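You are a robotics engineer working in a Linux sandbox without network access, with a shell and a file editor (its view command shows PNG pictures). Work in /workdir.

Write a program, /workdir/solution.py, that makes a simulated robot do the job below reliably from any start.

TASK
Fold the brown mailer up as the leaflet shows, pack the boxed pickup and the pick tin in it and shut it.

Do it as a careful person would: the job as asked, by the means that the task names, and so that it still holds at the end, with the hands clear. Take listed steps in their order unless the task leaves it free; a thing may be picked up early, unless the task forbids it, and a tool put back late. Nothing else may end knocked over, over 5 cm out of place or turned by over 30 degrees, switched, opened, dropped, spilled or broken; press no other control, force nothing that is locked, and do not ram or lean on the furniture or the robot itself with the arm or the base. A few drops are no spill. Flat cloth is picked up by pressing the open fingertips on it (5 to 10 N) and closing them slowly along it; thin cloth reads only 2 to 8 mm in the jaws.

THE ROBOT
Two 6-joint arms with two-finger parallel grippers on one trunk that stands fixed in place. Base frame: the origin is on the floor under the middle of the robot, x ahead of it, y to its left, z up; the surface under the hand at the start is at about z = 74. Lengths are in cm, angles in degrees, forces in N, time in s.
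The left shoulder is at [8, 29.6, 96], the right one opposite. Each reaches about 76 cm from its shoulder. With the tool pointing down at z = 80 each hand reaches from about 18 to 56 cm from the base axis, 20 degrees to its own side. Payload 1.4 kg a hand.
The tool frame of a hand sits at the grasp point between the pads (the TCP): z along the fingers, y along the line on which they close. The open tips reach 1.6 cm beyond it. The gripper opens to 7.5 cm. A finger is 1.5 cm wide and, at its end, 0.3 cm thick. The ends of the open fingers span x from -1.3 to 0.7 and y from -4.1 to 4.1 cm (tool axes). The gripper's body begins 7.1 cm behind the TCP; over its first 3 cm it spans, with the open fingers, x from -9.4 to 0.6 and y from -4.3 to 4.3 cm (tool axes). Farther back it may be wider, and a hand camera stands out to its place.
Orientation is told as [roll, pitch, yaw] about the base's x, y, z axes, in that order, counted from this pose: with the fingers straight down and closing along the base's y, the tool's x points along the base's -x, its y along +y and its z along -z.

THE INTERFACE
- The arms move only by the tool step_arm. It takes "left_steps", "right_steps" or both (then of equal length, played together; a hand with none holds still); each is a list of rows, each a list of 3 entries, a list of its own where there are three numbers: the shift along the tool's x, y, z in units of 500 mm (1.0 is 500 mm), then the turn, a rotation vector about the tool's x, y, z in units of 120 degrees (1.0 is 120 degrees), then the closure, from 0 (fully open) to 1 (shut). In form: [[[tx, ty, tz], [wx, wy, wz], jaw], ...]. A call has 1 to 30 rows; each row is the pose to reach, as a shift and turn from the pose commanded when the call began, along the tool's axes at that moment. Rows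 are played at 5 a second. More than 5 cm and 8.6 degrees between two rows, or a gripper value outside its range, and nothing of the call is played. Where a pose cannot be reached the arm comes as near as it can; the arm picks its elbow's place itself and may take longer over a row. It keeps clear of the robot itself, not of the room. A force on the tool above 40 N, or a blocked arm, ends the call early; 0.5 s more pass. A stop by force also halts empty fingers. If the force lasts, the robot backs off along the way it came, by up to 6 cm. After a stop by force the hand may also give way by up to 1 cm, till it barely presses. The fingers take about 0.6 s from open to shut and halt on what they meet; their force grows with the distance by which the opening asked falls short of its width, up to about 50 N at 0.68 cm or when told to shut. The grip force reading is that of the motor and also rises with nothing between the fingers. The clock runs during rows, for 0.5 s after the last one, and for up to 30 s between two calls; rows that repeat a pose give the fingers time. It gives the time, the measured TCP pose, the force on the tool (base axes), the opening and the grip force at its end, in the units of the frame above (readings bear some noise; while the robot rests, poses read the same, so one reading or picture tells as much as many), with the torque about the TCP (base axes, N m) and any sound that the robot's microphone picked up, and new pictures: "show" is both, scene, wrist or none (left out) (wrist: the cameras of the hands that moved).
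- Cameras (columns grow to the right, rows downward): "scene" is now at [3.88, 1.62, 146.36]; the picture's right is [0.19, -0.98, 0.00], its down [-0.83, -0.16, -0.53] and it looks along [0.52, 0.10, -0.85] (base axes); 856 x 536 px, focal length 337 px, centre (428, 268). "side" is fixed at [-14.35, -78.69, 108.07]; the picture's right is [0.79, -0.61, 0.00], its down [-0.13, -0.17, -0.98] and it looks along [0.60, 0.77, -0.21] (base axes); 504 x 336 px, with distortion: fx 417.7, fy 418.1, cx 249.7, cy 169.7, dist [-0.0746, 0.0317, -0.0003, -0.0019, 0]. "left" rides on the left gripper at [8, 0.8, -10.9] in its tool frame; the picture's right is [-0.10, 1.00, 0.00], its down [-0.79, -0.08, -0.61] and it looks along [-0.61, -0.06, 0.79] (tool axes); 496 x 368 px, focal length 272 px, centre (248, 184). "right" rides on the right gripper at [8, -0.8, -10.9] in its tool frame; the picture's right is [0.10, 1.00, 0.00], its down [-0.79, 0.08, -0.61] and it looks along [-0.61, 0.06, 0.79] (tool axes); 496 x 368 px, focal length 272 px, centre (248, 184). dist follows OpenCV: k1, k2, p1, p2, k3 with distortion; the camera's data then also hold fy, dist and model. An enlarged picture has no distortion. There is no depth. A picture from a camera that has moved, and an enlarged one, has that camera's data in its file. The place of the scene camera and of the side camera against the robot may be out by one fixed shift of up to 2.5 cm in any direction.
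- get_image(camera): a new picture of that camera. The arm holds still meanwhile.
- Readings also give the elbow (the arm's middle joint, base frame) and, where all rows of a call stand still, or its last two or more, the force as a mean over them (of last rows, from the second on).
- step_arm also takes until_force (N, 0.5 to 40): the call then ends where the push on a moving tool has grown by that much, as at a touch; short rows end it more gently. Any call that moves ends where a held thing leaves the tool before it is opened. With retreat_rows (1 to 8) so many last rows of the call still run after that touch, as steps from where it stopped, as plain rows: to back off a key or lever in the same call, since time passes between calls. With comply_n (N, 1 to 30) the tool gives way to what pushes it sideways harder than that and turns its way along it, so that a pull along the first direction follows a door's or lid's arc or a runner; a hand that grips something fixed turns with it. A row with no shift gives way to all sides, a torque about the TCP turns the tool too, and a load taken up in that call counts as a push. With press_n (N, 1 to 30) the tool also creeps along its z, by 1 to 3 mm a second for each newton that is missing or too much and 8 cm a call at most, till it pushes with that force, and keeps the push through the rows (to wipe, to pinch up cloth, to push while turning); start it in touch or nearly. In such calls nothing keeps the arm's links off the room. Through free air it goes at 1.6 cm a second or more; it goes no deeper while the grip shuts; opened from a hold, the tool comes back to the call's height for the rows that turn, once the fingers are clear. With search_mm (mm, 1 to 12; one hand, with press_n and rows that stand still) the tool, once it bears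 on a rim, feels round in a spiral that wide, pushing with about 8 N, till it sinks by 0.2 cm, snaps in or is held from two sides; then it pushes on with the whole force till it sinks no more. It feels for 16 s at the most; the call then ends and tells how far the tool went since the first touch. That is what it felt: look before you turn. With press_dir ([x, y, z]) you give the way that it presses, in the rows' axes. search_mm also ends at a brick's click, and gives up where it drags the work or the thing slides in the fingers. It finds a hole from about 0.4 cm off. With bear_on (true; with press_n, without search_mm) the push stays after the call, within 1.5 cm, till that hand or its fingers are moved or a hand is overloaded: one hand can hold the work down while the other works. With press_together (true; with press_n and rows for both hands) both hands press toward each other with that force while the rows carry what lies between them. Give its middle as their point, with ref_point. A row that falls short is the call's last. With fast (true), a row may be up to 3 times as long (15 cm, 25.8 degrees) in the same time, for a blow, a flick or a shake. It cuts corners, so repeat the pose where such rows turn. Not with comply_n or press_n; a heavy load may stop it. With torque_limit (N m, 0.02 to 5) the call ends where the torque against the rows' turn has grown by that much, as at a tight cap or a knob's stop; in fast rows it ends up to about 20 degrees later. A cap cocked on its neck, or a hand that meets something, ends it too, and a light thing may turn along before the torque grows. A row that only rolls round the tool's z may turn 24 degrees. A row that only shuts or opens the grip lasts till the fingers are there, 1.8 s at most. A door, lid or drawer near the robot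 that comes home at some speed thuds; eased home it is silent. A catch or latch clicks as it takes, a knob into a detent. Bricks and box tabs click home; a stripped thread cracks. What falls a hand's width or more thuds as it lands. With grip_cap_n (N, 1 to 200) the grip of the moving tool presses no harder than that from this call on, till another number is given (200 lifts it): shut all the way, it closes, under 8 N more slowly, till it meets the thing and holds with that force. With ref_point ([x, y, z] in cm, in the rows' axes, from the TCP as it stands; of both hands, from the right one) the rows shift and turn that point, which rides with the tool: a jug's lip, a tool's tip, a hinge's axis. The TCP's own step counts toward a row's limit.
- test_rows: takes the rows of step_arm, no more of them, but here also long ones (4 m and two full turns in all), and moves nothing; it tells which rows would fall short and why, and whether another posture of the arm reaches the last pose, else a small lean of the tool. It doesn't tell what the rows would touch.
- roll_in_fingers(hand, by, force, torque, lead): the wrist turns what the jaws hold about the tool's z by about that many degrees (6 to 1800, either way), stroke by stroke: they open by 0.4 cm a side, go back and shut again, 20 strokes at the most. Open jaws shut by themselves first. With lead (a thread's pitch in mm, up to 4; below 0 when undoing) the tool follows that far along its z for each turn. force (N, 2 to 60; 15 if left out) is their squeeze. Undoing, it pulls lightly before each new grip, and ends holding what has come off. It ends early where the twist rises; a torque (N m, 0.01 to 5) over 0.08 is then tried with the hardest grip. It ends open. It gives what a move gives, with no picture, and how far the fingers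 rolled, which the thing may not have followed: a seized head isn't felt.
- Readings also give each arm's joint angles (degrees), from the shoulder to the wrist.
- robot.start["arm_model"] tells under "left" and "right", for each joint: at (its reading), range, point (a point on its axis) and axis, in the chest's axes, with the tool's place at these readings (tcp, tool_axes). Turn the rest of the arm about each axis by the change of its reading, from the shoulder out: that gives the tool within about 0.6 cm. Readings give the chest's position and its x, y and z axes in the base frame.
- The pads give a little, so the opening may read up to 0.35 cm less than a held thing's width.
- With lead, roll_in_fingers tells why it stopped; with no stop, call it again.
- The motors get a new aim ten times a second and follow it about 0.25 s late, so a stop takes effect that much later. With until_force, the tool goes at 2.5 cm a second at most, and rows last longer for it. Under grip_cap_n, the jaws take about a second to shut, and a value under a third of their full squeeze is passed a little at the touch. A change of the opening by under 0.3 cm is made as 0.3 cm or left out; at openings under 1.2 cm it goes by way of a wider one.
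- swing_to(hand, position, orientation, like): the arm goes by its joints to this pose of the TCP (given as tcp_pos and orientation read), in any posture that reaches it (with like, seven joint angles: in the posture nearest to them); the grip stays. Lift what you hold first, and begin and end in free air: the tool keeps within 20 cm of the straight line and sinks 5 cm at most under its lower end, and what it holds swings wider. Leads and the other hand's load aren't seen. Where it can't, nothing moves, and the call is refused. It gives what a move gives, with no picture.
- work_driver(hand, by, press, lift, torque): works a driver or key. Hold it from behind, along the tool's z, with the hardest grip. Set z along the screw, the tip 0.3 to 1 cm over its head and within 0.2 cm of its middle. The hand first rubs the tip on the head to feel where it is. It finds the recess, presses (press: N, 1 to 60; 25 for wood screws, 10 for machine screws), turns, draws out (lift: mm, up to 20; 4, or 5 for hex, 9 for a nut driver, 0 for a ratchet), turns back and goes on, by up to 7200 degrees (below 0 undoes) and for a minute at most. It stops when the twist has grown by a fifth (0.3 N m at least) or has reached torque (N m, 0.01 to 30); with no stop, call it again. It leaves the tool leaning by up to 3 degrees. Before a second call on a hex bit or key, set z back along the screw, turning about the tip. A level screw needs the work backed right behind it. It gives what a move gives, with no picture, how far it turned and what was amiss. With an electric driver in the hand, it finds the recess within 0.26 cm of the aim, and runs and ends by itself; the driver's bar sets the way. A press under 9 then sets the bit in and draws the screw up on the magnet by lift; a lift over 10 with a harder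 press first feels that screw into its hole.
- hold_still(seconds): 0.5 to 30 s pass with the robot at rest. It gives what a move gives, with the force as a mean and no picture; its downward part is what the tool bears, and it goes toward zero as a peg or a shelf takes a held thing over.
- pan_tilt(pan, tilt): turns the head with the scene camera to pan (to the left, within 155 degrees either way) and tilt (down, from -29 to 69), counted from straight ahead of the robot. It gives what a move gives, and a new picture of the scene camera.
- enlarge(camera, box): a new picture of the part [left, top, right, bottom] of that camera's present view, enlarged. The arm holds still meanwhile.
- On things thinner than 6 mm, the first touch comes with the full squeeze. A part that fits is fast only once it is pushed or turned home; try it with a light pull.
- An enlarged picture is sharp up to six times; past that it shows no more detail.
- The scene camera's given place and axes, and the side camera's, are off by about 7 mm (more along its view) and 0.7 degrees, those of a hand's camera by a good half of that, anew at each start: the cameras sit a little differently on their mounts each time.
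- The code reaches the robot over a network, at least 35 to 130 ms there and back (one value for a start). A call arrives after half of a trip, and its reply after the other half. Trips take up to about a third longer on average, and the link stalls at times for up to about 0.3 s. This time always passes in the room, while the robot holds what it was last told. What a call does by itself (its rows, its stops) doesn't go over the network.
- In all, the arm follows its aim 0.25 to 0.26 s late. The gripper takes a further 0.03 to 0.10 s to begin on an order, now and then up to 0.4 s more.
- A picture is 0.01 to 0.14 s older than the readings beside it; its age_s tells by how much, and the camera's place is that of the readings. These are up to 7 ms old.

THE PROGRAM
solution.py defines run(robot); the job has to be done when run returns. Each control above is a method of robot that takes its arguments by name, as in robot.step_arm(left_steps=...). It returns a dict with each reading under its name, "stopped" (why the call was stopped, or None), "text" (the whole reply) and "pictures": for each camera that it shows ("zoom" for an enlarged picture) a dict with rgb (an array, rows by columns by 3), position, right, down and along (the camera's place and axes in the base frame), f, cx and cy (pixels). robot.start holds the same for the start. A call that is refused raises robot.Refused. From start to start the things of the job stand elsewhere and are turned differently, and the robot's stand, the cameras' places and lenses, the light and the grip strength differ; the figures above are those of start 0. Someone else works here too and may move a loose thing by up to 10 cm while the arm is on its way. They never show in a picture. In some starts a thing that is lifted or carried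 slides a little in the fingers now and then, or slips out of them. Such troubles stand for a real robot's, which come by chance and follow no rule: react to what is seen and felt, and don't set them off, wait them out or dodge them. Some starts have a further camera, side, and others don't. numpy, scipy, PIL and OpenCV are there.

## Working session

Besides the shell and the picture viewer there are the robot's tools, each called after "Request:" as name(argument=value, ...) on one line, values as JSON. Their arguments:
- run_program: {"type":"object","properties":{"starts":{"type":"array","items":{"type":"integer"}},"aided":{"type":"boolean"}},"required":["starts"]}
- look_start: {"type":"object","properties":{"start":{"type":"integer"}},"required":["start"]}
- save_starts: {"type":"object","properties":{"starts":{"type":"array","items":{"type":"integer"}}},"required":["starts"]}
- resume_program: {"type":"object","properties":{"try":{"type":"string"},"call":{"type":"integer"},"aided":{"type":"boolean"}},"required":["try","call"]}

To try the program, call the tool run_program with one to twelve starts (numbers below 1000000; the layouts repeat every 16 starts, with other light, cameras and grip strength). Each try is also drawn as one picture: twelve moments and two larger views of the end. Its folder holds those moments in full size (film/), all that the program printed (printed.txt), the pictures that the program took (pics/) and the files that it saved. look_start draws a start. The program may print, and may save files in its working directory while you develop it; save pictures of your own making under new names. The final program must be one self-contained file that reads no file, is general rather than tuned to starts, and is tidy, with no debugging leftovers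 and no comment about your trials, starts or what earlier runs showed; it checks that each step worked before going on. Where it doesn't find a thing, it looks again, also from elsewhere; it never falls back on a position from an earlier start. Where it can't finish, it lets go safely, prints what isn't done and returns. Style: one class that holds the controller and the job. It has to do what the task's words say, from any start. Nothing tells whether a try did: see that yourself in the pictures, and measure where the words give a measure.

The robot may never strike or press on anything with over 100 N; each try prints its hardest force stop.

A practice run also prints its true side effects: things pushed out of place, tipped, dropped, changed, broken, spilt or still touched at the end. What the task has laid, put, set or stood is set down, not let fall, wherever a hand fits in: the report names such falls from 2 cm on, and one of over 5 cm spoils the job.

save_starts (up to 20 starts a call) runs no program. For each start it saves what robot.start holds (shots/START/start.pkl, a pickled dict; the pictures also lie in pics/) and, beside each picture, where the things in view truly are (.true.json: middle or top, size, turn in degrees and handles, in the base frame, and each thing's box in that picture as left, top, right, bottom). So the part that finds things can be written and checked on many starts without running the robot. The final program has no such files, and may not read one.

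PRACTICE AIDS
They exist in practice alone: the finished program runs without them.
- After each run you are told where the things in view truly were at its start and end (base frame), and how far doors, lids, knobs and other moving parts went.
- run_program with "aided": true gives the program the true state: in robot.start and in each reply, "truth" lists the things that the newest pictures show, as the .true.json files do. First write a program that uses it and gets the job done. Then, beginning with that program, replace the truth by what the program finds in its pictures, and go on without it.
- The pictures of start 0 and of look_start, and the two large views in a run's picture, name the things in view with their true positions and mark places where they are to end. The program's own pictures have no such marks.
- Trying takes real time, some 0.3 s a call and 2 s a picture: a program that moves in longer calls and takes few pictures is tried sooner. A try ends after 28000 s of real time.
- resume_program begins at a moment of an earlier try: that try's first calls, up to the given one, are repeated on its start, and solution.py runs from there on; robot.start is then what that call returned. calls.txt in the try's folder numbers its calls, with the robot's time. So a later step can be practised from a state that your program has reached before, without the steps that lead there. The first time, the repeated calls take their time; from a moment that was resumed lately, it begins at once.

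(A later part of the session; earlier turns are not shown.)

```bash
cd /workdir; cat src/40_fold.py
```

```text
    # ------------------------------------------------------------------ folding

    def angle(self, panel):
        return self.state[BLANK][2 + INDEX[panel]]

    def place_of(self, panel, angles=()):
        """A panel's rotation and shift in the mailer's frame, with some creases set anew."""
        blank = np.r_[0, 0, 0, self.state[BLANK][3:]]
        for name, value in dict(angles).items():
            blank[2 + INDEX[name]] = value
        turns, shifts = shape_of(blank)
        return turns[INDEX[panel]], shifts[INDEX[panel]] - TABLE * UP

    def hold_down(self, hand, spot, axes, gap=0.0, force=16, height=11):
        touch = vec(*spot, CARD + clearance(axes, gap) - 0.2)
        self.go(hand, self.at((*spot, height), axes, gap, 4.5), self.at(touch + 1.5 * UP, axes, gap),
                self.at(touch, axes, gap, 0.7), self.at(touch, axes, gap, 0.5, -force * UP))
        self.glance()

    def lift_off(self, hand, height=11):
        point, axes = self.tip(hand)
        return [self.at(point + UP * 1.5, axes, self.gap[hand], 1), self.at((*point[:2], max(height, point[2] + 2)), axes, self.gap[hand])]

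    def by_flap(self, flap, reach, height, side, speed, inward=0, down=0):
        """A waypoint for the shut fingers' leading corner, reach outward of a flap's crease."""
        crease, outward, lean = flap
        axes = lean(side)
        return self.at(crease + (reach + 0.3) * outward + (height + clearance(axes, 0)) * UP, axes, 0, speed,
                       -inward * outward - down * UP)

    def pry_up(self, hand, flap, length, force=9, last=40):
        """Push on a flat flap's edge and raise it by friction, so that its crease sets a little."""
        self.go(hand, self.by_flap(flap, length + 0.7, 1.5, -5, 3), self.by_flap(flap, length + 0.7, -0.1, -5, 0.5, 0, 11),
                self.by_flap(flap, length - 0.4, -0.1, -5, 0.7, force, 11), self.by_flap(flap, length - 0.4, -0.1, -5, 0.25, force, 3))
        path = [self.by_flap(flap, (length - 0.4) * cos(angle), (length - 0.4) * sin(angle), -5, 0.4,
                             force * cos(angle), force * sin(angle) - 3) for angle in np.linspace(0, last, 5)[1:]]
        self.go(hand, *path, *path[-1:] * 3)
        self.go(hand, self.by_flap(flap, length + 1.5, length * sin(last), 10, 1))

    def riding(self, panel, point, axes, angles):
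        """The pose in the mailer's frame of something that is fixed to a panel, told in flat coordinates."""
        turned, shift = self.place_of(panel, angles)
        return turned @ point + shift, turned @ axes

    def behind_lid(self, hand, angle, tilt=0, aside=7, speed=1.5, radius=6.2):
        """A waypoint for the shut fingers behind the lid, with the back wall at angle and the floor
        tilted up about the front crease. The lid's own crease gives a little."""
        lean = angle + tilt
        axes = grip(hand, 90, np.interp(lean, (0, 30, 90, 140), (10, 7, 2, -5)), np.interp(lean, (45, 75, 110, 140), (78, 65, 45, 35)))
        lid = angle + min(8, 0.3 * lean)
        point = vec(hand * aside, 11.28 + 6.9 * cos(angle) + radius * cos(lid) + 0.4 * sin(lid),
                    6.9 * sin(angle) + radius * sin(lid) - 0.4 * cos(lid))
        point = turn([tilt, 0, 0]) @ point + (0, -5.64, CARD / 2)
        return self.at(point, axes, 0, speed)

    def roll_up(self, flap, length, first, last, push=3):
        """Waypoints that raise a flap's lifted edge by friction and then push on its face."""
        crease, outward, lean = flap
        path = []
        for angle in np.linspace(first, last, 14):
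            axes = lean(np.interp(angle, (25, 80), (8, 30)))
            along = cos(angle) * outward + sin(angle) * UP
            onward = cos(angle) * UP - sin(angle) * outward
            by_edge = length * along + min(1.6, length * sin(angle) - 0.5) * axes[:, 2] + 0.7 * axes[:, 1] * np.sign(axes[:, 1] @ outward)
            by_face = (length - 1.3) * along - 0.5 * onward
            point = by_edge + (by_face - by_edge) * np.interp(angle, (60, 90), (0, 1))
            force = 2.5 * onward - np.interp(angle, (10, 70), (push, 0)) * along
            path.append(self.at(crease + point + CARD / 2 * UP, axes, 0, 0.8, force))
        return path

    def behind_ear(self, hand, wall, angle, radius=3.9, speed=1.0, push=2.0):
        """A waypoint for the shut fingers low on the outer face of a standing wall's ear."""
        toward = 1 if wall == 'front' else -1
        along, onward = vec(hand * cos(angle), toward * sin(angle), 0), vec(-hand * sin(angle), toward * cos(angle), 0)
        lean = 90 - self.angle(wall)
        point = vec(9 * hand, -toward * (5.64 + 2 * sin(lean)), 2.1 + radius * sin(angle) * sin(lean)) + radius * along - 0.6 * onward
        if wall == 'back':
            axes = grip(hand, 90, np.interp(angle, (20, 75, 130), (5, 28, 42)), np.interp(angle, (75, 130), (60, 50)))
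        else:
            axes = grip(hand, 180, 40, np.interp(angle, (30, 110), (-18, 0)))
        return self.at(point, axes, 0, speed, push * onward)

    def rolling(self, hand, outer, fold, radius, lean, gap, speed=1.0):
        """A waypoint with the inner fingertip on a side's inner wall, when the outer wall stands
        at outer and the inner wall is folded by fold."""
        def toward(angle):
            return vec(cos(angle), sin(angle))

        inner = (vec(9.33, CARD / 2) + 6.9 * toward(outer) + 0.69 * toward(outer + fold / 2)
                 + radius * toward(outer + fold) + 0.25 * toward(outer + fold - 90))
        middle = inner + gap / 2 * toward(-lean)
        return self.at((hand * middle[0], -0.5, middle[1]), grip(hand, 90, np.interp(outer, (15, 75), (15, 28)), lean), gap, speed)

    def square_wall(self, hand, wall, upright=93):
        """Take a leaning wall by its ear and stand it up."""
        ear, toward = (wall + ' ear', hand), 1 if wall == 'back' else -1

        def on_ear(angle, gap, above=0.0, speed=1.0):
            point, _ = self.riding(ear, vec(12 * hand, 9.8 * toward, 0), np.eye(3), {wall: angle, ear: 88})
            axes = grip(hand, 90, angle - 40 if wall == 'back' else 114 - max(angle, 76), 0)
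            return self.at(point + above * UP, axes, gap, speed)

        first = self.angle(wall)
        self.go(hand, on_ear(first, 3.5, 7, 4), on_ear(first, 3.5, 0, 1.5))
        self.go(hand, *[on_ear(first, 0)] * 3, grip_cap_n=30)
        self.go(hand, *[on_ear(angle, 0, 0, 0.6) for angle in np.linspace(first, upright, 4)[1:]])
        self.go(hand, on_ear(upright, 3.5), on_ear(upright, 3.5), on_ear(upright - 8, 3.5, 7, 2))
        self.expect({wall: 81})

    def astride(self, hand, height, gap, force=0, speed=0.6, back=49):
        """A waypoint with the fingers on both faces of a side and the palm over its top."""
        point = (hand * (9.5 - max(gap, 1) / 2), np.interp(back, (28, 49), (0, 3.3)), height)
        return self.at(point, grip(hand, 90, back, 0), gap, speed, -force * UP)

    def press_tabs(self, hand):
        """With a light pinch on a rolled side, press on its top with the palm, which clicks the tabs home."""
        self.go(hand, *[self.astride(hand, 3.3, 0)] * 2, grip_cap_n=4)
        for height, gap, force in ((2.7, 0, 8), (2.5, 0, 14), (2.4, 0, 20), (2.4, 1.3, 20)):
            self.go(hand, *[self.astride(hand, height, gap, force)] * 2)
        self.go(hand, self.astride(hand, 3.0, 1.3, 0, 1.5))

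    def reaching(self, hand, points, fin, back, side):
        """The least backward lean, from back on, at which a hand reaches these points of the mailer's frame."""
        origin, frame = self.frame()
        points = [origin + frame @ point for point in points]
        return next((lean for lean in range(back, 50, 3) if room(hand, points, frame @ grip(hand, fin, lean, side)) > 12), 50)

    def get_under_lid(self, hand):
        """Pry a wing up a little and slide the fingers under it."""
        back = self.reaching(-hand, [vec(0.5 * hand, 18.5, z) for z in (0, 8)], 90, 25, 15)
        self.hold_down(-hand, (0.5 * hand, 18.5), grip(-hand, 90, back, 15), height=8)
        back = self.reaching(hand, [vec(13 * hand, 18.7, z) for z in (0, 6)], 90, 18, -5)
        flap = (vec(8.2 * hand, 18.7, 0), vec(hand, 0, 0), lambda side: grip(hand, 90, back, side))
        self.go(hand, self.by_flap(flap, 7, 6, 0, 4.5))
        for _ in range(3):
            self.pry_up(hand, flap, 5.85)
            if self.raised(hand, ('wing', hand), 12) > 6:
                break
        self.go(hand, self.by_flap(flap, 7, 1.5, 40, 2), self.by_flap(flap, 6.8, 0.1, 40, 0.7),
                self.by_flap(flap, 4.4, 0.1, 52, 0.7), self.by_flap(flap, 4.7, 0.1, 55, 0.7))
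        self.go(-hand, *self.lift_off(-hand, 5))

    def raise_back(self, hand):
        """Tilt the floor against the held front wall, so that that crease sets too; then sweep the
        back wall over in two goes, for the holding hand has to get out of the lid's way."""
        self.get_under_lid(hand)
        self.expect({'back': 6})
        self.hold_down(-hand, (5 * hand, -8), grip(-hand, 180, 30, 15), height=5)
        tilting = [self.behind_lid(hand, min(10, tilt / 2), tilt, 9) for tilt in (8, 15, 22, 30, 38, 45)]
        self.go(hand, self.behind_lid(hand, 2, 5, 12.3, 1), self.behind_lid(hand, 3, 6, 9, 1), *tilting)
        self.wait(8)
        self.go(hand, *tilting[-2::-1])
        self.go(-hand, *self.lift_off(-hand, 7))
        self.expect({'front': 20, 'back': 10, 'lid': 3})
        self.hold_down(-hand, (4 * hand, -2), grip(-hand, 180, 28, -14), height=7)
        self.go(hand, *[self.behind_lid(hand, angle, 0, 9) for angle in range(15, 101, 10)])
        self.wait(4)
        self.go(hand, *[self.behind_lid(hand, angle, 0, 9) for angle in (90, 75, 60, 48)])
        self.go(-hand, *self.lift_off(-hand, 7))
        self.expect({'back': 52})
        self.hold_down(-hand, (-18.5 * hand, 0), grip(-hand, 180, 38, 0), OPEN, 22, 7)
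        sweep = [self.behind_lid(hand, angle, 0, np.interp(angle, (55, 100), (9, 6))) for angle in range(55, 146, 10)]
        self.go(hand, *sweep)
        self.wait(10)
        self.go(hand, *sweep[-2:1:-1], self.behind_lid(hand, 72, aside=17))
        self.move({each: self.lift_off(each) for each in NAME})
        self.expect({'back': 82, 'lid': 0})

    def raise_front(self, hand):
        self.hold_down(-hand, (-1.5 * hand, 2), grip(-hand, 180, 38, -4), 0, 18)
        flap = (vec(2 * hand, -5.64, 0), vec(0, -1, 0), lambda side: grip(hand, 180, 33, -side))
        path = self.roll_up(flap, 6.81, self.angle('front') + 3, 143)
        self.go(hand, self.by_flap(flap, 7.5, 9, 5, 4.5), self.by_flap(flap, 7.5, 1.0, 5, 1.5), *path)
        self.wait(10)
        self.go(hand, *path[-2:4:-1])
        for each in (hand, -hand):
            self.go(each, *self.lift_off(each))
        self.expect({'front': 82})

    def fold_ears(self, hand):
        self.hold_down(-hand, (-4 * hand, -1), grip(-hand, 180, 20, 0), 0, 20, 13)
        for wall in ('back', 'front'):
            ear = (wall + ' ear', hand)
            if self.angle(ear) > EAR_IN:
                continue
            outside = self.behind_ear(hand, wall, -22, 7, 3, 0)
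            self.go(hand, outside._replace(point=outside.point + (0, -3 * hand, 9), speed=4.5), outside,
                    self.behind_ear(hand, wall, -25, push=0), *[self.behind_ear(hand, wall, angle) for angle in range(5, 156, 15)])
            self.wait(6)
            back = [self.behind_ear(hand, wall, angle, push=0) for angle in (140, 120, 100, 80, 65)]
            self.go(hand, *back, back[-1]._replace(point=back[-1].point + (0, -7 * hand, 5), speed=3))
            self.expect({ear: 88})
        for each in (hand, -hand):
            self.go(each, *self.lift_off(each, 13))

    def fold_side(self, hand):
        """Go under a side's end, stand its outer wall up, roll the inner wall over the ears and lock it."""
        first = not self.side_locked(-hand)
        self.hold_down(-hand, (-4.3 * hand if first else -3 * hand, 0), grip(-hand, 90, 30, 12 if first else 4), 0, 20, 13)
        for wall in ('front', 'back'):
            if self.angle(wall) < 82:
                self.square_wall(hand, wall)
        flap = (vec(16.3 * hand, 0, 0), vec(hand, 0, 0), lambda side: grip(hand, 90, 15, side))
        self.go(hand, self.by_flap(flap, 8, 9, 0, 4.5))
        for _ in range(3):
            self.pry_up(hand, flap, 7.28, 9, 52)
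            if self.raised(hand, ('inner', hand), 14) > 6:
                break
        self.go(hand, self.by_flap(flap, 8.5, 1.5, 40, 2), self.by_flap(flap, 8.2, 0.1, 40, 0.7), self.by_flap(flap, 5.5, 0.1, 48, 0.7),
                *[self.rolling(hand, *stage) for stage in ROLL[:12]], grip_cap_n=20)
        self.expect({(part, hand): 90 for part in ('outer', 'top', 'inner')})
        if first:
            self.go(hand, *[self.rolling(hand, *stage) for stage in ROLL[12:]])
            self.go(hand, self.astride(hand, 3.8, 2.6, 0, 1.5), self.astride(hand, 3.3, 1.6))
            self.go(hand, *[self.astride(hand, 3.3, 0)] * 2, grip_cap_n=12)
            self.go(-hand, *self.lift_off(-hand, 9))
            for wall in ('front', 'back'):
                self.square_wall(-hand, wall, 96)
        else:
            self.go(-hand, *self.lift_off(-hand, 6), self.at((-9 * hand, -2, 14), grip(-hand, 130, 30, 10)))
            self.go(hand, *[self.rolling(hand, *stage) for stage in ROLL[12:]])
            self.go(hand, *[self.astride(hand, height, gap, back=28) for height, gap in
                            ((2.6, 3.6), (1.9, 3.2), (1.8, 2.4), (1.8, 1.7), (1.8, 1.0), (1.8, 0)) for _ in range(2)])
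            self.go(hand, self.astride(hand, 2.5, 1.8, back=28), self.astride(hand, 3.3, 1.6))
        self.press_tabs(hand)
        self.go(hand, *[self.astride(hand, height, 1, 0, speed)._replace(gap=3) for height, speed in ((3.3, 1.5), (11, 2))])
        self.expect({'front': 90, 'back': 90})

    def side_locked(self, hand):
        return self.angle(('outer', hand)) > 80 and self.angle(('top', hand)) + self.angle(('inner', hand)) > 165
```

```bash
cd /workdir; cat src/27_look.py src/30_setup.py src/70_job.py src/90_run.py
```

```text
    def expect(self, angles, spread=8):
        """Take these creases to have come to these angles, more or less."""
        entries = [BLANK.start + 2 + INDEX[panel] for panel in angles]
        self.state[entries] = list(angles.values())
        self.loosen(entries, [spread] * len(entries))
        self.unsure |= set(angles)

    def mailer_view(self):
        corners = self.corners()
        return self.scene_view(np.vstack([corners - (4, 4, 0), corners + (4, 4, 0)]))

    def glance(self):
        """Check in mid step that the mailer lies where it lay, and note how it has crept."""
        view = self.mailer_view()
        before, score = self.find_mailer(view, [0], 2)
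        found, best = self.find_mailer(view, range(-30, 31, 5), 12)
        if best > score + 0.06:
            raise Upset('the mailer has moved')
        self.loosen(PLACE, (0.5, 0.5, 1.5))
        self.fit(view)

    def follow_mailer(self):
        """Find the mailer's place anew; returns the view that showed it."""
        view = self.mailer_view()
        self.state[PLACE], _ = self.find_mailer(view, range(-30, 31, 3), 14)
        self.loosen(PLACE, (0.7, 0.7, 2))
        self.fit(view)
        return view

    def raised(self, hand, panel, angle):
        """How far a flap that a hand has just pried stays up."""
        self.expect({panel: angle})
        self.find_angles([self.wrist_view(hand), self.mailer_view()], [panel])
        return self.angle(panel)

    def study(self, view):
        """Add to a view what likeness() needs: at half size, the area that each pixel counts for the
        card (or against it, where the table shows); and the picture's slopes."""
        colours = self.colours(view)
        pixels = np.stack(np.mgrid[1:view['rgb'].shape[0]:2, 1:view['rgb'].shape[1]:2][::-1], -1)
        cells = cells_of(unproject(view, pixels, 0))
        plain = np.nan_to_num(np.minimum(sample(self.support, cells), sample(self.clearing, cells))) > 0
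        area = (2 * np.linalg.norm(self.frame()[0] - view['eye']) / view['f']) ** 2
        view['card'] = area * (1.0 * (colours['card'][1::2, 1::2] & plain) - colours['table'][1::2, 1::2])
        slopes = [cv2.Sobel(view['logs'][..., c], cv2.CV_32F, 1 - along, along) / 8 for c in (0, 2) for along in (0, 1)]
        known = cv2.blur((colours['card'] | colours['table']).astype(np.float32), (9, 9)) > 0.6
        view['slopes'] = np.where(known[..., None], np.stack(slopes, -1), np.nan).astype(np.float32)
        return view

    def likeness(self, views, blank):
        """How well a shape of the mailer explains the views, by its silhouette and its edges."""
        total, shape, outlines = 0.0, shape_of(blank), self.outlines(blank)
        offsets = np.arange(-3, 3.1)
        for view in views:
            total += K[0] * view['card'][filled([project(view, points) / 2 for points in outlines], view['card'].shape)].sum()
            _, _, pixels, normals, _ = self.visible_edges(view, shape)
            if len(pixels):
                slopes = sample(view['slopes'], pixels[:, None] + offsets[:, None] * normals[:, None]).reshape(len(pixels), -1, 2, 2)
                across = np.linalg.norm((slopes * normals[:, None, None]).sum(3), axis=2)
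                total += K[1] * np.nansum((np.minimum(across / K[2], 1) * (1 - (offsets / 5) ** 2)).max(1) - K[3])
        return total

    def find_angles(self, views, panels):
        """Try angles for these panels, and places for the whole; keep the likeliest and fit them closely."""
        views = [self.study(view) for view in views]
        blank, expected = self.state[BLANK].copy(), self.state[BLANK].copy()
        loose = sorted(2 + INDEX[panel] for panel in panels)

        def improve(entries, options):
            trials = np.tile(blank, (len(options) + 1, 1))
            trials[1:, entries] = options
            blank[:] = max(trials, key=lambda trial: self.likeness(views, trial) - K[4] * np.sqrt(np.abs(trial - expected)[3:] + 4).sum())

        for side in NAME:
            entries = [2 + INDEX[part, side] for part in ('outer', 'top', 'inner')]
            if entries[0] in loose:
                improve(entries, [(outer, fold / 3, fold * 2 / 3) for outer in range(0, 91, 15) for fold in range(0, 160, 20)])
        for i in loose:
            improve([i], np.arange(-6, 115, 6)[:, None])
        for step in (3, 1.5):
            for i in (0, 1, 2, *loose):
                improve([i], blank[i] + vec(-2, -1, 1, 2)[:, None] * step * (0.1, 0.1, 0.3, 1)[min(i, 3)])
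        self.state[BLANK] = blank
        self.loosen(BLANK.start + np.array(loose, int), [3] * len(loose))
        self.shares = [self.fit(view) for view in views]

    def look(self):
        """Park the hands and measure the mailer's place and all its creases."""
        self.park()
        view = self.mailer_view()
        self.state[PLACE], _ = self.find_mailer(view, range(-30, 31, 3), 14)
        self.loosen(PLACE, (0.7, 0.7, 2))
        if self.angle('back') > 5:
            self.unsure |= {'front', 'back', 'lid'}
        self.find_angles([view, *(self.wrist_view(hand) for hand in NAME)], self.unsure)
        self.unsure = set()

    # ------------------------------------------------------------------ getting ready

    def move_away(self, goals):
        """Raise the hands, then take them to these waypoints."""
        paths = {}
        for hand, goal in goals.items():
            position, axes = true_pose(hand, *self.read_pose(hand), self.state[ARM[hand]])
            tip = position + axes @ TIP
            paths[hand] = [Way(vec(tip[0], tip[1], max(tip[2], TABLE + 13)), axes, self.gap[hand], 4.5), goal]
        try:
            self.move(paths, grip_cap_n=200)
        except Upset:
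            self.move({hand: [goal] for hand, goal in goals.items()})

    def stand_back(self):
        """Take the hands out of the scene camera's view of the table."""
        self.move_away({hand: Way(vec(32, -46 * hand, TABLE + 28), SQUARE @ grip(hand, 70, 30, 0), OPEN, 4.5) for hand in NAME})

    def park(self, *hands):
        """Take the hands to the mailer's sides, where their cameras see it."""
        origin = self.frame()[0]
        self.move_away({hand: Way(vec(np.clip(origin[0] - 3, 30, 40), origin[1] - 27 * hand, TABLE + 15),
                                  SQUARE @ grip(hand, 168, 10, 0), OPEN, 4.5) for hand in hands or NAME})

    def survey(self):
        """Find the flat blank, the table's edges and what stands on the table."""
        self.stand_back()
        for pan in (0, 30, -30):
            self.scene = self.call('pan_tilt', pan=pan, tilt=62)['pictures']['scene']
            view = self.view_of(self.scene)
            self.state[BLANK][:3] = 38, 0, 0
            self.state[BLANK][:3], score = self.find_mailer(view, range(0, 360, 5), 36)
            self.loosen(PLACE, (5, 5, 10))
            if score > 0.35 and self.fit(self.scene_view(self.corners()), WIDE):
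                self.map_table(self.view_of(self.scene))
                return
        raise Unfinished('the mailer was not found')

    def calibrate(self):
        """Look at the flat blank from many poses, to learn how the hands are off."""
        middle = vec(*np.clip(self.state[BLANK][:2], (34, -7), (40, 7)), TABLE)
        for (ahead, aside, height), *orientation in SIGHTS:
            self.move({hand: [Way(middle + (ahead, -aside * hand, height), SQUARE @ grip(hand, *orientation), OPEN, 4.5)]
                       for hand in NAME})
            for hand in NAME:
                view = self.wrist_view(hand)
                self.fit_fingertips(view)
                self.fit(view, WIDE)

    def plan(self):
        """Choose the leading hand and two places for the mailer: a near one to raise the back wall,
        and a farther one for the rest. The table has to bear the fingertips, and the hands need room."""
        def lack(field, need, place, points):
            spots = vec(*place[:2], 0) + np.pad(points, ((0, 0), (0, 1))) @ SQUARE.T
            return max(0, need - np.nan_to_num(sample(field, cells_of(spots)[None]), nan=-9).min())

        def cost(option):
            hand, near, far = option
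            lacks = (lack(self.support, 1.6, near, [(5 * hand, -8), (18.5 * hand, 0), (-22.5 * hand, 0)]),
                     lack(self.support, 2, far, [(25, 0), (-25, 0), (9, -6), (-9, -6)]),
                     lack(self.clearing, 1.5, near, [(x, 29.7) for x in (-7, 0, 7)] + [(14, 21), (-14, 21)]),
                     lack(self.clearing, 0, near, [(x * hand, 28) for x in range(10, 36, 5)]),
                     lack(self.clearing, 0, far, [(x, min(abs(x) + 2, 20)) for x in range(-35, 36, 5)]))
            return 10 * sum(lacks) + abs(near[0] - 32.5) + 0.5 * far[0] + 0.3 * abs(near[1]) + 0.5 * (hand == LEFT)

        return min(((hand, vec(x, y, -90), vec(far, y, -90)) for hand in NAME for x in np.arange(28.5, 39, 0.5)
                    for y in range(-12, 13, 2) for far in (38, 40) if far >= x), key=cost)

    def bring_to(self, goal):
        """Slide the mailer until it lies at goal = (x, y, yaw), if it isn't about there."""
        def arrived():
            miss = goal - self.state[BLANK][:3]
            return abs(miss[0]) < 1.2 and abs(miss[1]) < 2 and abs(wrap(miss[2])) < 4

        self.achieve('the mailer is not in reach', arrived, self.slide_blank, goal, tries=10)

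    def stroke(self, goal):
        """Where one stroke toward goal leaves the blank, and the fingertips' tracks and axes for it.
        The farther apart they press, the better the blank turns; but the table has to bear them."""
        origin, frame = self.frame()
        yaw = self.state[BLANK][2]
        wanted = wrap(goal[2] - yaw)
        sense = 1 if wanted > 0 else -1
        askew = (sense * (yaw + 90) + 62) % 90 - 62
        twist = sense * min(abs(wanted), 52 - askew)
        middles = origin + frame @ MIDDLE, vec(*goal[:2], TABLE) + turn([0, 0, goal[2]]) @ MIDDLE
        across = np.round(frame.T @ turn([0, 0, sense * askew]) @ (0, 1, 0))
        shares = np.linspace(0, 1, int(max(np.linalg.norm(middles[1] - middles[0]), abs(twist) / 4) / 2) + 3)
        for spread in (15, 13, 11, 8):
            tracks = {hand: [self.on_card(hand, middles[0] + (middles[1] - middles[0]) * share - turn([0, 0, yaw + twist * share])
                                          @ (hand * spread * across + abs(across[0]) * MIDDLE)) for share in shares] for hand in NAME}
            if all(room(hand, [way.point], way.axes) > 8 and sample(self.support, cells_of([[way.point]])) > 1
                   for hand, track in tracks.items() for way in track):
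                break
        return np.r_[(middles[1] - turn([0, 0, yaw + twist]) @ MIDDLE)[:2], wrap(yaw + twist)], tracks

    @staticmethod
    def on_card(hand, spot):
        """A waypoint with the shut fingers pressed on flat card, leaning clear of the other hand."""
        axes = SQUARE @ grip(hand, 180, 36, np.interp(spot[0], (32, 54), (0, -25)))
        return Way(spot + UP * (CARD + clearance(axes, 0) - 0.25), axes, 0, 2, -7 * UP)

    def slide_blank(self, goal):
        """One stroke toward goal = (x, y, yaw), with a fingertip of each hand pressed on the card."""
        stop, tracks = self.stroke(goal)
        self.move({hand: [track[0]._replace(point=track[0].point + UP * height, speed=speed, force=-force * UP)
                          for height, speed, force in ((10, 4.5, 0), (1.5, 3, 0), (0, 0.7, 0), (0, 0.7, 7))] for hand, track in tracks.items()})
        self.glance()
        paths = {hand: [after._replace(force=after.force + 4 * unit(after.point - before.point)) for before, after in zip(track, track[1:])]
                 for hand, track in tracks.items()}
        self.state[PLACE] = stop
        for _ in range(4):
            self.move(paths)
            self.follow_mailer()
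            miss = np.r_[(stop - self.state[PLACE])[:2], wrap(stop[2] - self.state[PLACE][2])]
            self.dbg2.append(miss.round(1))
            if (np.abs(miss) < (0.6, 0.6, 1.5)).all() or abs(miss[2]) > 15 or abs(wrap(stop[2] - goal[2])) > 1:
                break
            for hand, (*_, end) in paths.items():
                more = vec(*miss[:2], 0) + np.cross(UP * np.radians(miss[2]), end.point - self.frame()[0])
                paths[hand] = [end._replace(point=end.point + np.clip(more, -2, 2), speed=1)]
        self.move({hand: self.lift_off(hand, 10) for hand in NAME})

    # ------------------------------------------------------------------ the job

    def withdraw(self):
        """Let go of whatever the hands hold and draw them back along their fingers."""
        self.carrying = False
        for hand in NAME:
            position, axes = true_pose(hand, *self.read_pose(hand), self.state[ARM[hand]])
            here = Way(position + axes @ TIP, axes, min(OPEN, self.width(hand) + 1.5) if self.width(hand) > 0.15 else 0, 1.5)
            try:
                self.go(hand, here, here, here._replace(point=here.point - 7 * axes[:, 2] + UP))
            except Upset:
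                pass

    def achieve(self, trouble, done, step, *arguments, tries=4):
        """Do a step, and look, until it is done."""
        for _ in range(tries):
            if done():
                return
            try:
                step(*arguments)
            except Upset:
                self.withdraw()
                self.unsure = set(PANELS) - {'floor'} if self.angle('back') > 5 else self.unsure
            self.look()
        if not done():
            raise Unfinished(trouble)

    def prepare(self):
        self.survey()
        self.calibrate()
        self.lead, self.near, self.far = self.plan()
        self.clear_table(self.near, self.far)
        self.bring_to(self.near)
        self.calibrate()
        self.clear_table(self.near, self.far)
        self.look()

    def nearer_hand(self):
        return LEFT if self.frame()[0][1] > 2 else RIGHT

    def stages(self):
        """What may be left undone, the test of it, and the step for it with its hand."""
        lead = self.lead
        yield 'the back wall is not up', lambda: self.angle('back') > 65, self.raise_back, lead
        yield 'the mailer is not in reach', lambda: self.state[BLANK][0] > self.far[0] - 1.5, self.slide_blank, self.far
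        yield 'the front wall is not up', lambda: self.angle('front') > 65, self.raise_front, lead
        for hand in (lead, -lead):
            yield (f'the {NAME[hand]} ears are not in',
                   lambda: min(self.angle(('front ear', hand)), self.angle(('back ear', hand))) > EAR_IN, self.fold_ears, hand)
        for hand in (lead, -lead):
            yield f'the {NAME[hand]} side is not locked', lambda: self.side_locked(hand), self.fold_side, hand
        for hand in NAME:
            yield f'the {ITEM[hand].name} is not packed', lambda: self.packed(hand), self.pack, hand
        yield 'the tuck flap is not folded', lambda: self.angle('tuck') > 60, self.fold_tuck, self.nearer_hand()
        for hand in NAME:
            yield f'the {NAME[hand]} wing is not folded', lambda: self.angle(('wing', hand)) > 86, self.fold_wing, hand
        yield 'the lid is not shut', lambda: self.angle('lid') > 84, self.shut_lid, self.nearer_hand()


def run(robot):
    job = MailerJob(robot)
    try:
        job.prepare()
        for stage in job.stages():
            job.achieve(*stage)
    except (Unfinished, Upset) as trouble:
        job.withdraw()
        print('Not done:', trouble)
```

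```bash
cd /workdir; cat dev/job.py dev/harness.py dev/r.py dev/mk; ls runs | tail -20
```

```text
class Job(Dev):
    strict=0; inject=True; stage=''; last={}; bias=0; give_up=2
    def call(s, control, **k):
        r=MailerJob.call(s,control,**k); s.calls+=1; s.take(r)
        if r.get('stopped'): print('  STOP',s.calls,s.where(),r['stopped'][:70])
        h=re.findall('heard:(.*)',r['text'])
        if h: print('  heard',s.calls,s.where(),h[0][:40])
        if 'out of reach' in r['text'] and control=='step_arm': print('  SHORT',s.calls,s.where(),'|'.join(l[:12]+l[l.find('('):][:100] for l in r['text'].split('\n') if 'short' in l))
        return r
    watch=(); watching=()
    def move(s,paths,**k):
        try: super().move(paths,**k)
        finally:
            w=s.where(2)
            if s.watch and w.split(':')[0] in s.watching:
                s.fresh=set(); s.scene_view(s.frame()[0]+vec([-12,-22,0],[22,22,0],[0,0,16])); a=s.true_angles(); m=s.T['brown mailer']; F=s.frame()[1]; h=list(paths)[0]
                o=s.true_place()-s.state[54:57]
                print('  ',s.calls,w,'RL'[h<0],s.tip(h)[0].round(1),'F',(vec(*s.reading[NAME[h]+'_wrist_force'])@F).round(),'w',s.width(h),' '.join('%s=%.0f'%(short(n),a[n]) for n in s.watch),
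                      'off %.1f %.1f %.0f'%(*(vec(*o[:2],0)@F)[:2],wrap(o[2])) if max(abs(o[0]),abs(o[1]),abs(wrap(o[2]))/4)>.25 else '','tilt %.0f'%m['tilt'] if m['tilt']>1.5 else '')
    def where(s,*_):
        import traceback
        f=[x for x in traceback.extract_stack() if x.name not in('where','call','move','go','wait','rows_to','<dictcomp>','move_away')][-1]; return '%s:%d'%(f.name,f.lineno)
    def err(s):
        if 'brown mailer' not in s.T: return ''
        e=s.state[54:57]-s.true_place(); e[2]=wrap(e[2]); return 'err %.1f %.1f %.1f'%tuple(e)
    def survey(s):
        super().survey(); s.record('survey',[s.view_of(s.scene)])
    def calibrate(s):
        super().calibrate(); s.scene_view(s.corners()); s.bias=0; e=s.state[54:57]-s.true_place(); e[2]=wrap(e[2]); s.bias=e
    def plan(s):
        r=super().plan(); print('plan',r[0],r[1][:2],r[2][:2]); return r
    def find_item(s,h,v,*a):
        r=super().find_item(h,v,*a); t=s.T.get(ITEM[h].name)
        if v['hand'] or r is None:
            s.record('item%d'%h,[v]); b=s.bias+np.zeros(3)
            if r is None or t is None or np.abs(r[:2]-t['centre'][:2]-b[:2]).max()>.6: print('  item',h,None if r is None or t is None else vec(*r[:2]-t['centre'][:2]-b[:2],(r[2]-t['yaw']+90)%180-90 if h<0 else 0).round(1),'%.2f'%np.abs(getattr(s,'dbg',9)).mean())
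        return r
    def slide_blank(s,*a):
        s.dbg2=[]; super().slide_blank(*a); s.dbg2[-1].__abs__().max()>3 and print('  miss',s.dbg2[-1])
    def withdraw(s):
        import sys; print('  upset',sys.exc_info()[1],'w',s.width(1),s.width(-1)); super().withdraw()
    def set_down(s,h,w):
        wd=s.width(h); super().set_down(h,w)
    def glance(s):
        try: super().glance()
        except Upset: print('  MOVED',s.calls,s.where(),s.err()); raise
        e=s.state[54:57]-s.true_place()
        if s.T['brown mailer']['tilt']<2 and (np.abs(e[:2]).max()>.45 or abs(wrap(e[2]))>1.5): print('  glance',s.calls,s.err())
    def mailer_view(s):
        s.lastview=super().mailer_view(); return s.lastview
    def raised(s,h,p,a):
        s.fresh=set(); r=super().raised(h,p,a); print('  pried',short(p),'%.0f/%.0f'%(r,s.true_angles()[p])); return r
    def refresh(s,panels=TRUE):
        for n in panels:
            if 'brown mailer '+TRUE[n] not in s.fresh and n not in('front','back'): s.scene_view(s.outlines(s.state[BLANK])[INDEX[n]].mean(0)[None])
    def record(s,tag,views):
        super().record(tag,views); f='rec_%02d.pkl'%s.nrec; r=pickle.load(open(f,'rb')); r['fresh']=[n for n in TRUE if 'brown mailer '+TRUE[n] in s.fresh]; r['bias']=s.bias; r['panels']=getattr(s,'panels',()); pickle.dump(r,open(f,'wb'))
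    def find_angles(s,views,panels):
        s.refresh(panels); s.panels=set(panels); s.record(('look ' if len(views)>2 else 'raised ')+s.stage,views); super().find_angles(views,panels)
    def look(s):
        s.fresh=set(); super().look(); A=s.true_angles(); m=s.T['brown mailer']; e=s.err(); out=[]
        for n,a in A.items():
            b=s.angle(n); fresh='brown mailer '+TRUE[n] in s.fresh; off=fresh and abs(a-b)>3.5
            if off or abs(b-s.last.get(n,0))>3.5: out.append('%s=%.0f%s'%(short(n),b,'/%.0f!'%a if off else '')); s.last={**s.last,n:b}
        if s.stage[:3]!='set': print('%s %d'%(s.stage,s.calls),'(%.1f %.1f %.0f)'%(*m['centre'][:2],m['yaw']),e if max(abs(float(x))*w for x,w in zip(e.split()[1:],(1,1,.3)))>.35 else '','' if min(s.shares)>.3 else 'fit %s'%vec(*s.shares).round(1),'TILT' if m['tilt']>3 else '',*out)
    def achieve(s,trouble,done,step,*a,tries=4):
        s.stage=step.__name__+('RL'[a[0]<0] if isinstance(a[0],int) else '')
        super().achieve(trouble,done,step,*a,tries=tries if tries>4 else min(tries,s.give_up))
    def ckpt(s,tag):
        pickle.dump({k:v for k,v in s.__dict__.items() if k not in('robot','lastview')},open('ck_%s.pkl'%tag,'wb')); _print('CALL',s.calls,file=open('ck_%s.txt'%tag,'w'))
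def work(d,first=0,last=99):
    try:
        if not first: d.prepare()
        for i,stage in enumerate(d.stages(),1):
            if first<=i<=last: d.ckpt(str(i)); d.achieve(*stage)
        print('END',d.calls,[d.T[i.name]['centre'] for i in ITEM.values()])
    except (Unfinished,Upset) as t:
        print('NOT DONE',t); d.withdraw()


import pickle, glob, time
np.set_printoptions(precision=2, suppress=True, linewidth=170)
_log = open('log.txt', 'w'); _print = print
def print(*a): _print(*a, file=_log, flush=True)
TRUE = {'front': 'front wall', 'back': 'back wall', 'lid': 'lid', 'tuck': 'tuck flap'}
for _s in NAME:
    for _k, _v in (('front ear', 'front ear'), ('back ear', 'back ear'), ('wing', 'lid wing'), ('outer', 'outer wall'), ('top', 'wall top'), ('inner', 'inner wall')):
        TRUE[_k, _s] = NAME[_s] + ' ' + _v
def short(n): return n if isinstance(n, str) else 'RL'[n[1] < 0] + ''.join(w[0] for w in n[0].split())
class Abort(Exception): pass
class Dev(MailerJob):
    def __init__(s, robot):
        s.T = {}; s.calls = 0; s.nrec = 0; s.fresh = set()
        if 'scene' not in (robot.start.get('pictures') or {}):
            robot.start['pictures'] = {'scene': None}
        super().__init__(robot); s.take(robot.start)
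    def take(s, r):
        for t in r.get('truth') or []: s.T[t['name']] = t; s.fresh.add(t['name'])
    def call(s, control, **k):
        r = super().call(control, **k); s.calls += 1; s.take(r)
        if r.get('stopped'): print('STOP', s.calls, r['stopped'][:90])
        if r.get('sound') or 'click' in r['text'] or 'thud' in r['text']: print('SOUND', s.calls, r.get('sound') or [l for l in r['text'].split('\n') if 'click' in l or 'thud' in l])
        if 'short' in r['text'] and control == 'step_arm': print('SHORT', s.calls, '|'.join(l[:12] + l[l.find('('):][:130] for l in r['text'].split('\n') if 'short' in l))
        if getattr(s, 'strict', 1) and (r.get('stopped') and 'held thing' not in r['stopped'] or ('short' in r['text'] and control == 'step_arm')):
            s.strict = 0; s.peek('abort', NAME); raise Abort
        return r
    def rows_to(s, hand, w):
        rows = super().rows_to(hand, w); sl = [joints_of(hand, p, a) for p, a, g in rows]; q, m = min(sl, key=lambda x: x[1])
        if m < 0: print('IK', s.calls, NAME[hand], 'slack %.0f' % m, q.round())
        return rows
    def ckpt(s, tag):
        print('CKPT', tag, 'call', s.calls, 't=%.0f' % s.reading['clock'])
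        pickle.dump({k: v for k, v in s.__dict__.items() if k != 'robot'}, open('ck_%s.pkl' % tag, 'wb'))
    def restore(s, run, tag):
        rd = s.reading; s.__dict__.update(pickle.load(open(glob.glob('/workdir/runs/%s*/ck_%s.pkl' % (run, tag))[0], 'rb'))); s.reading.update(rd)
    def true_angles(s): return {n: s.T['brown mailer ' + v]['now'] for n, v in TRUE.items() if 'brown mailer ' + v in s.T}
    def tell(s, tag=''):
        m = s.T['brown mailer']
        print('%-10s t=%.0f' % (tag, s.reading['clock']), m['centre'], m['yaw'], m['tilt'],
              ' '.join('%s%s=%.0f' % (short(n), '' if 'brown mailer ' + TRUE[n] in s.fresh else '?', a) for n, a in s.true_angles().items() if abs(a) > .7))
    def peek(s, tag='', hands=()):
        s.fresh = set(); v = s.scene_view(s.frame()[0] + vec([-14, -24, 0], [26, 24, 0], [0, 0, 18])); s.tell(tag)
        for h in hands: s.hand(h)
        return v
    def hand(s, h, tag=''):
        p, R = s.tip(h); rp, rR = s.read_pose(h); cp, cR = s.command[h]; F = s.frame()[1]
        print('   ', tag, NAME[h], 'tip', p, 'lag', (rp + rR @ TIP - cp - cR @ TIP) @ F, 'rot', (turn_of(rR @ cR.T) @ F).round(1), 'F', (vec(*s.reading[NAME[h] + '_wrist_force']) @ F).round(1), 'w', s.width(h))
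    def record(s, tag, views):
        s.nrec += 1
        pickle.dump(dict(tag=tag, state=s.state.copy(), doubt=s.doubt.copy(), T=dict(s.T), angles=s.true_angles(),
                         views=[dict(v, logs=None, rgb=cv2.imencode('.png', v['rgb'])[1]) for v in views]), open('rec_%02d.pkl' % s.nrec, 'wb'))
    def sync(s, tag='', refit=True):
        s.fresh = set(); views = [s.scene_view(s.corners())] + [s.wrist_view(h) for h in NAME]
        for n, a in s.true_angles().items(): s.state[56 + INDEX[n]] = a
        s.record(tag, views); m = s.T['brown mailer']
        if refit:
            s.state[54:57] = s.true_place(); s.loosen(np.arange(54, 57), [.5, .5, 1.5]); s.loosen(np.arange(57, len(s.state)), np.full(17, .5)[:len(s.state) - 57])
            print('    fit', ['%.2f' % s.fit(v) for v in views])
        s.tell(tag)
    def true_place(s):
        m = s.T['brown mailer']; return vec(*m['centre'][:2], m['yaw']) + getattr(s, 'bias', 0)
    def note_bias(s):
        s.bias = 0; s.bias = s.state[54:57] - s.true_place(); print('bias', s.bias)
    def fit_place(s):
        v = s.scene_view(s.corners())
        for n, a in s.true_angles().items(): s.state[56 + INDEX[n]] = a
        if s.T['brown mailer']['tilt'] < 2: s.state[54:57] = s.true_place()
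        s.loosen(np.arange(54, 57), [.5, .5, 1.5]); return s.fit(v)
    def trace(s, hand, path, names, every=1):
        F = s.frame()[1]
        for i in range(0, len(path), every):
            s.go(hand, *path[i:i + every]); s.scene_view(s.corners()); rp, rR = s.read_pose(hand); cp, cR = s.command[hand]; a = s.true_angles()
            print('    %2d' % i, 'tip', s.tip(hand)[0].round(1), 'lag', ((rp + rR @ TIP - cp - cR @ TIP) @ F).round(1), 'F', (vec(*s.reading[NAME[hand] + '_wrist_force']) @ F).round(),
                  ' '.join('%s=%.0f' % (short(n), a.get(n, -999)) for n in names), s.T['brown mailer']['centre'][:2], s.T['brown mailer']['yaw'], s.T['brown mailer']['tilt'])
    def shove(s, h, name, goal):
        t=s.T[name]; c=vec(*t['centre']); fin=wrap(t['yaw']-(45 if h==RIGHT else -45)); fin=(fin+90)%180-90+(45 if h==RIGHT else -45); A=tool(fin); c[2]=TABLE+.8; g=vec(*goal,TABLE+.9)
        s.go(h,Way(c+10*UP,A,OPEN,4.5),Way(c,A,OPEN,2)); s.go(h,*[Way(c,A,0)]*3,grip_cap_n=15); print('w',s.width(h))
        s.go(h,Way(c+1.5*UP,A,0,1),Way(g+1.5*UP,A,0,3),Way(g,A,0,.7)); s.go(h,Way(g,A,OPEN),Way(g,A,OPEN),Way(g+10*UP,A,OPEN),grip_cap_n=200); s.park(h)
    def closeup(s, h, point, half=60):
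        v=s.wrist_view(h); o,F=s.frame(); u=project(v,o+F@vec(*point)); u=np.clip(u,(half,half*.74),(496-half,368-half*.74))
        z=s.view_of(s.call('enlarge',camera=NAME[h],box=[int(u[0]-half),int(u[1]-half*.74),int(u[0]+half),int(u[1]+half*.74)])['pictures']['zoom'],h); s.record('close',[z]); return z
def run(robot):
    d=Job(robot); d.restore('077_start13','curl'); h=hand=RIGHT; self=d
    def show(t):
        d.fresh=set(); d.scene_view(d.frame()[0]+vec([-12,-22,0],[22,22,0],[0,0,16])); d.wrist_view(-h); a=d.true_angles(); return ' | %s w %.2f '%(t,d.width(h))+' '.join('%s%.0f'%('' if 'brown mailer '+TRUE[n] in d.fresh else '?',a[n]) for n in (('top',1),('inner',1),'front','back'))
    for gap in (1.2,1.5,1.35,1.05,1.2):
        d.go(h,*[d.astride(h,3.5,2.8)]*3); o=show('open')
        d.go(h,*[d.astride(h,3.5,0)]*6,grip_cap_n=12); o+=show('pinch')
        d.go(h,*[d.astride(h,3.5,gap)]*4); o+=show('relax')
        for wall in ('front','back'): d.square_wall(-h,wall,95); o+=show(wall)
        print(gap,o)
    d.watch=[(n,1) for n in ('outer','top','inner')]+['front','back']; d.watching=('press_tabs',)
    d.press_tabs(h)
#!/bin/bash
cd /workdir; cat src/[0-8]*.py dev/harness.py dev/job.py dev/$1.py dev/tail.py > solution.py; python3 -m py_compile solution.py
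065_start5
066_start13
066_start5
067_start13
067_start5
068_start1
068_start13
068_start5
069_start12
069_start13
069_start4
070_start13
071_start13
072_start13
073_start13
074_start13
075_start13
076_start13
077_start13
078_start13
```

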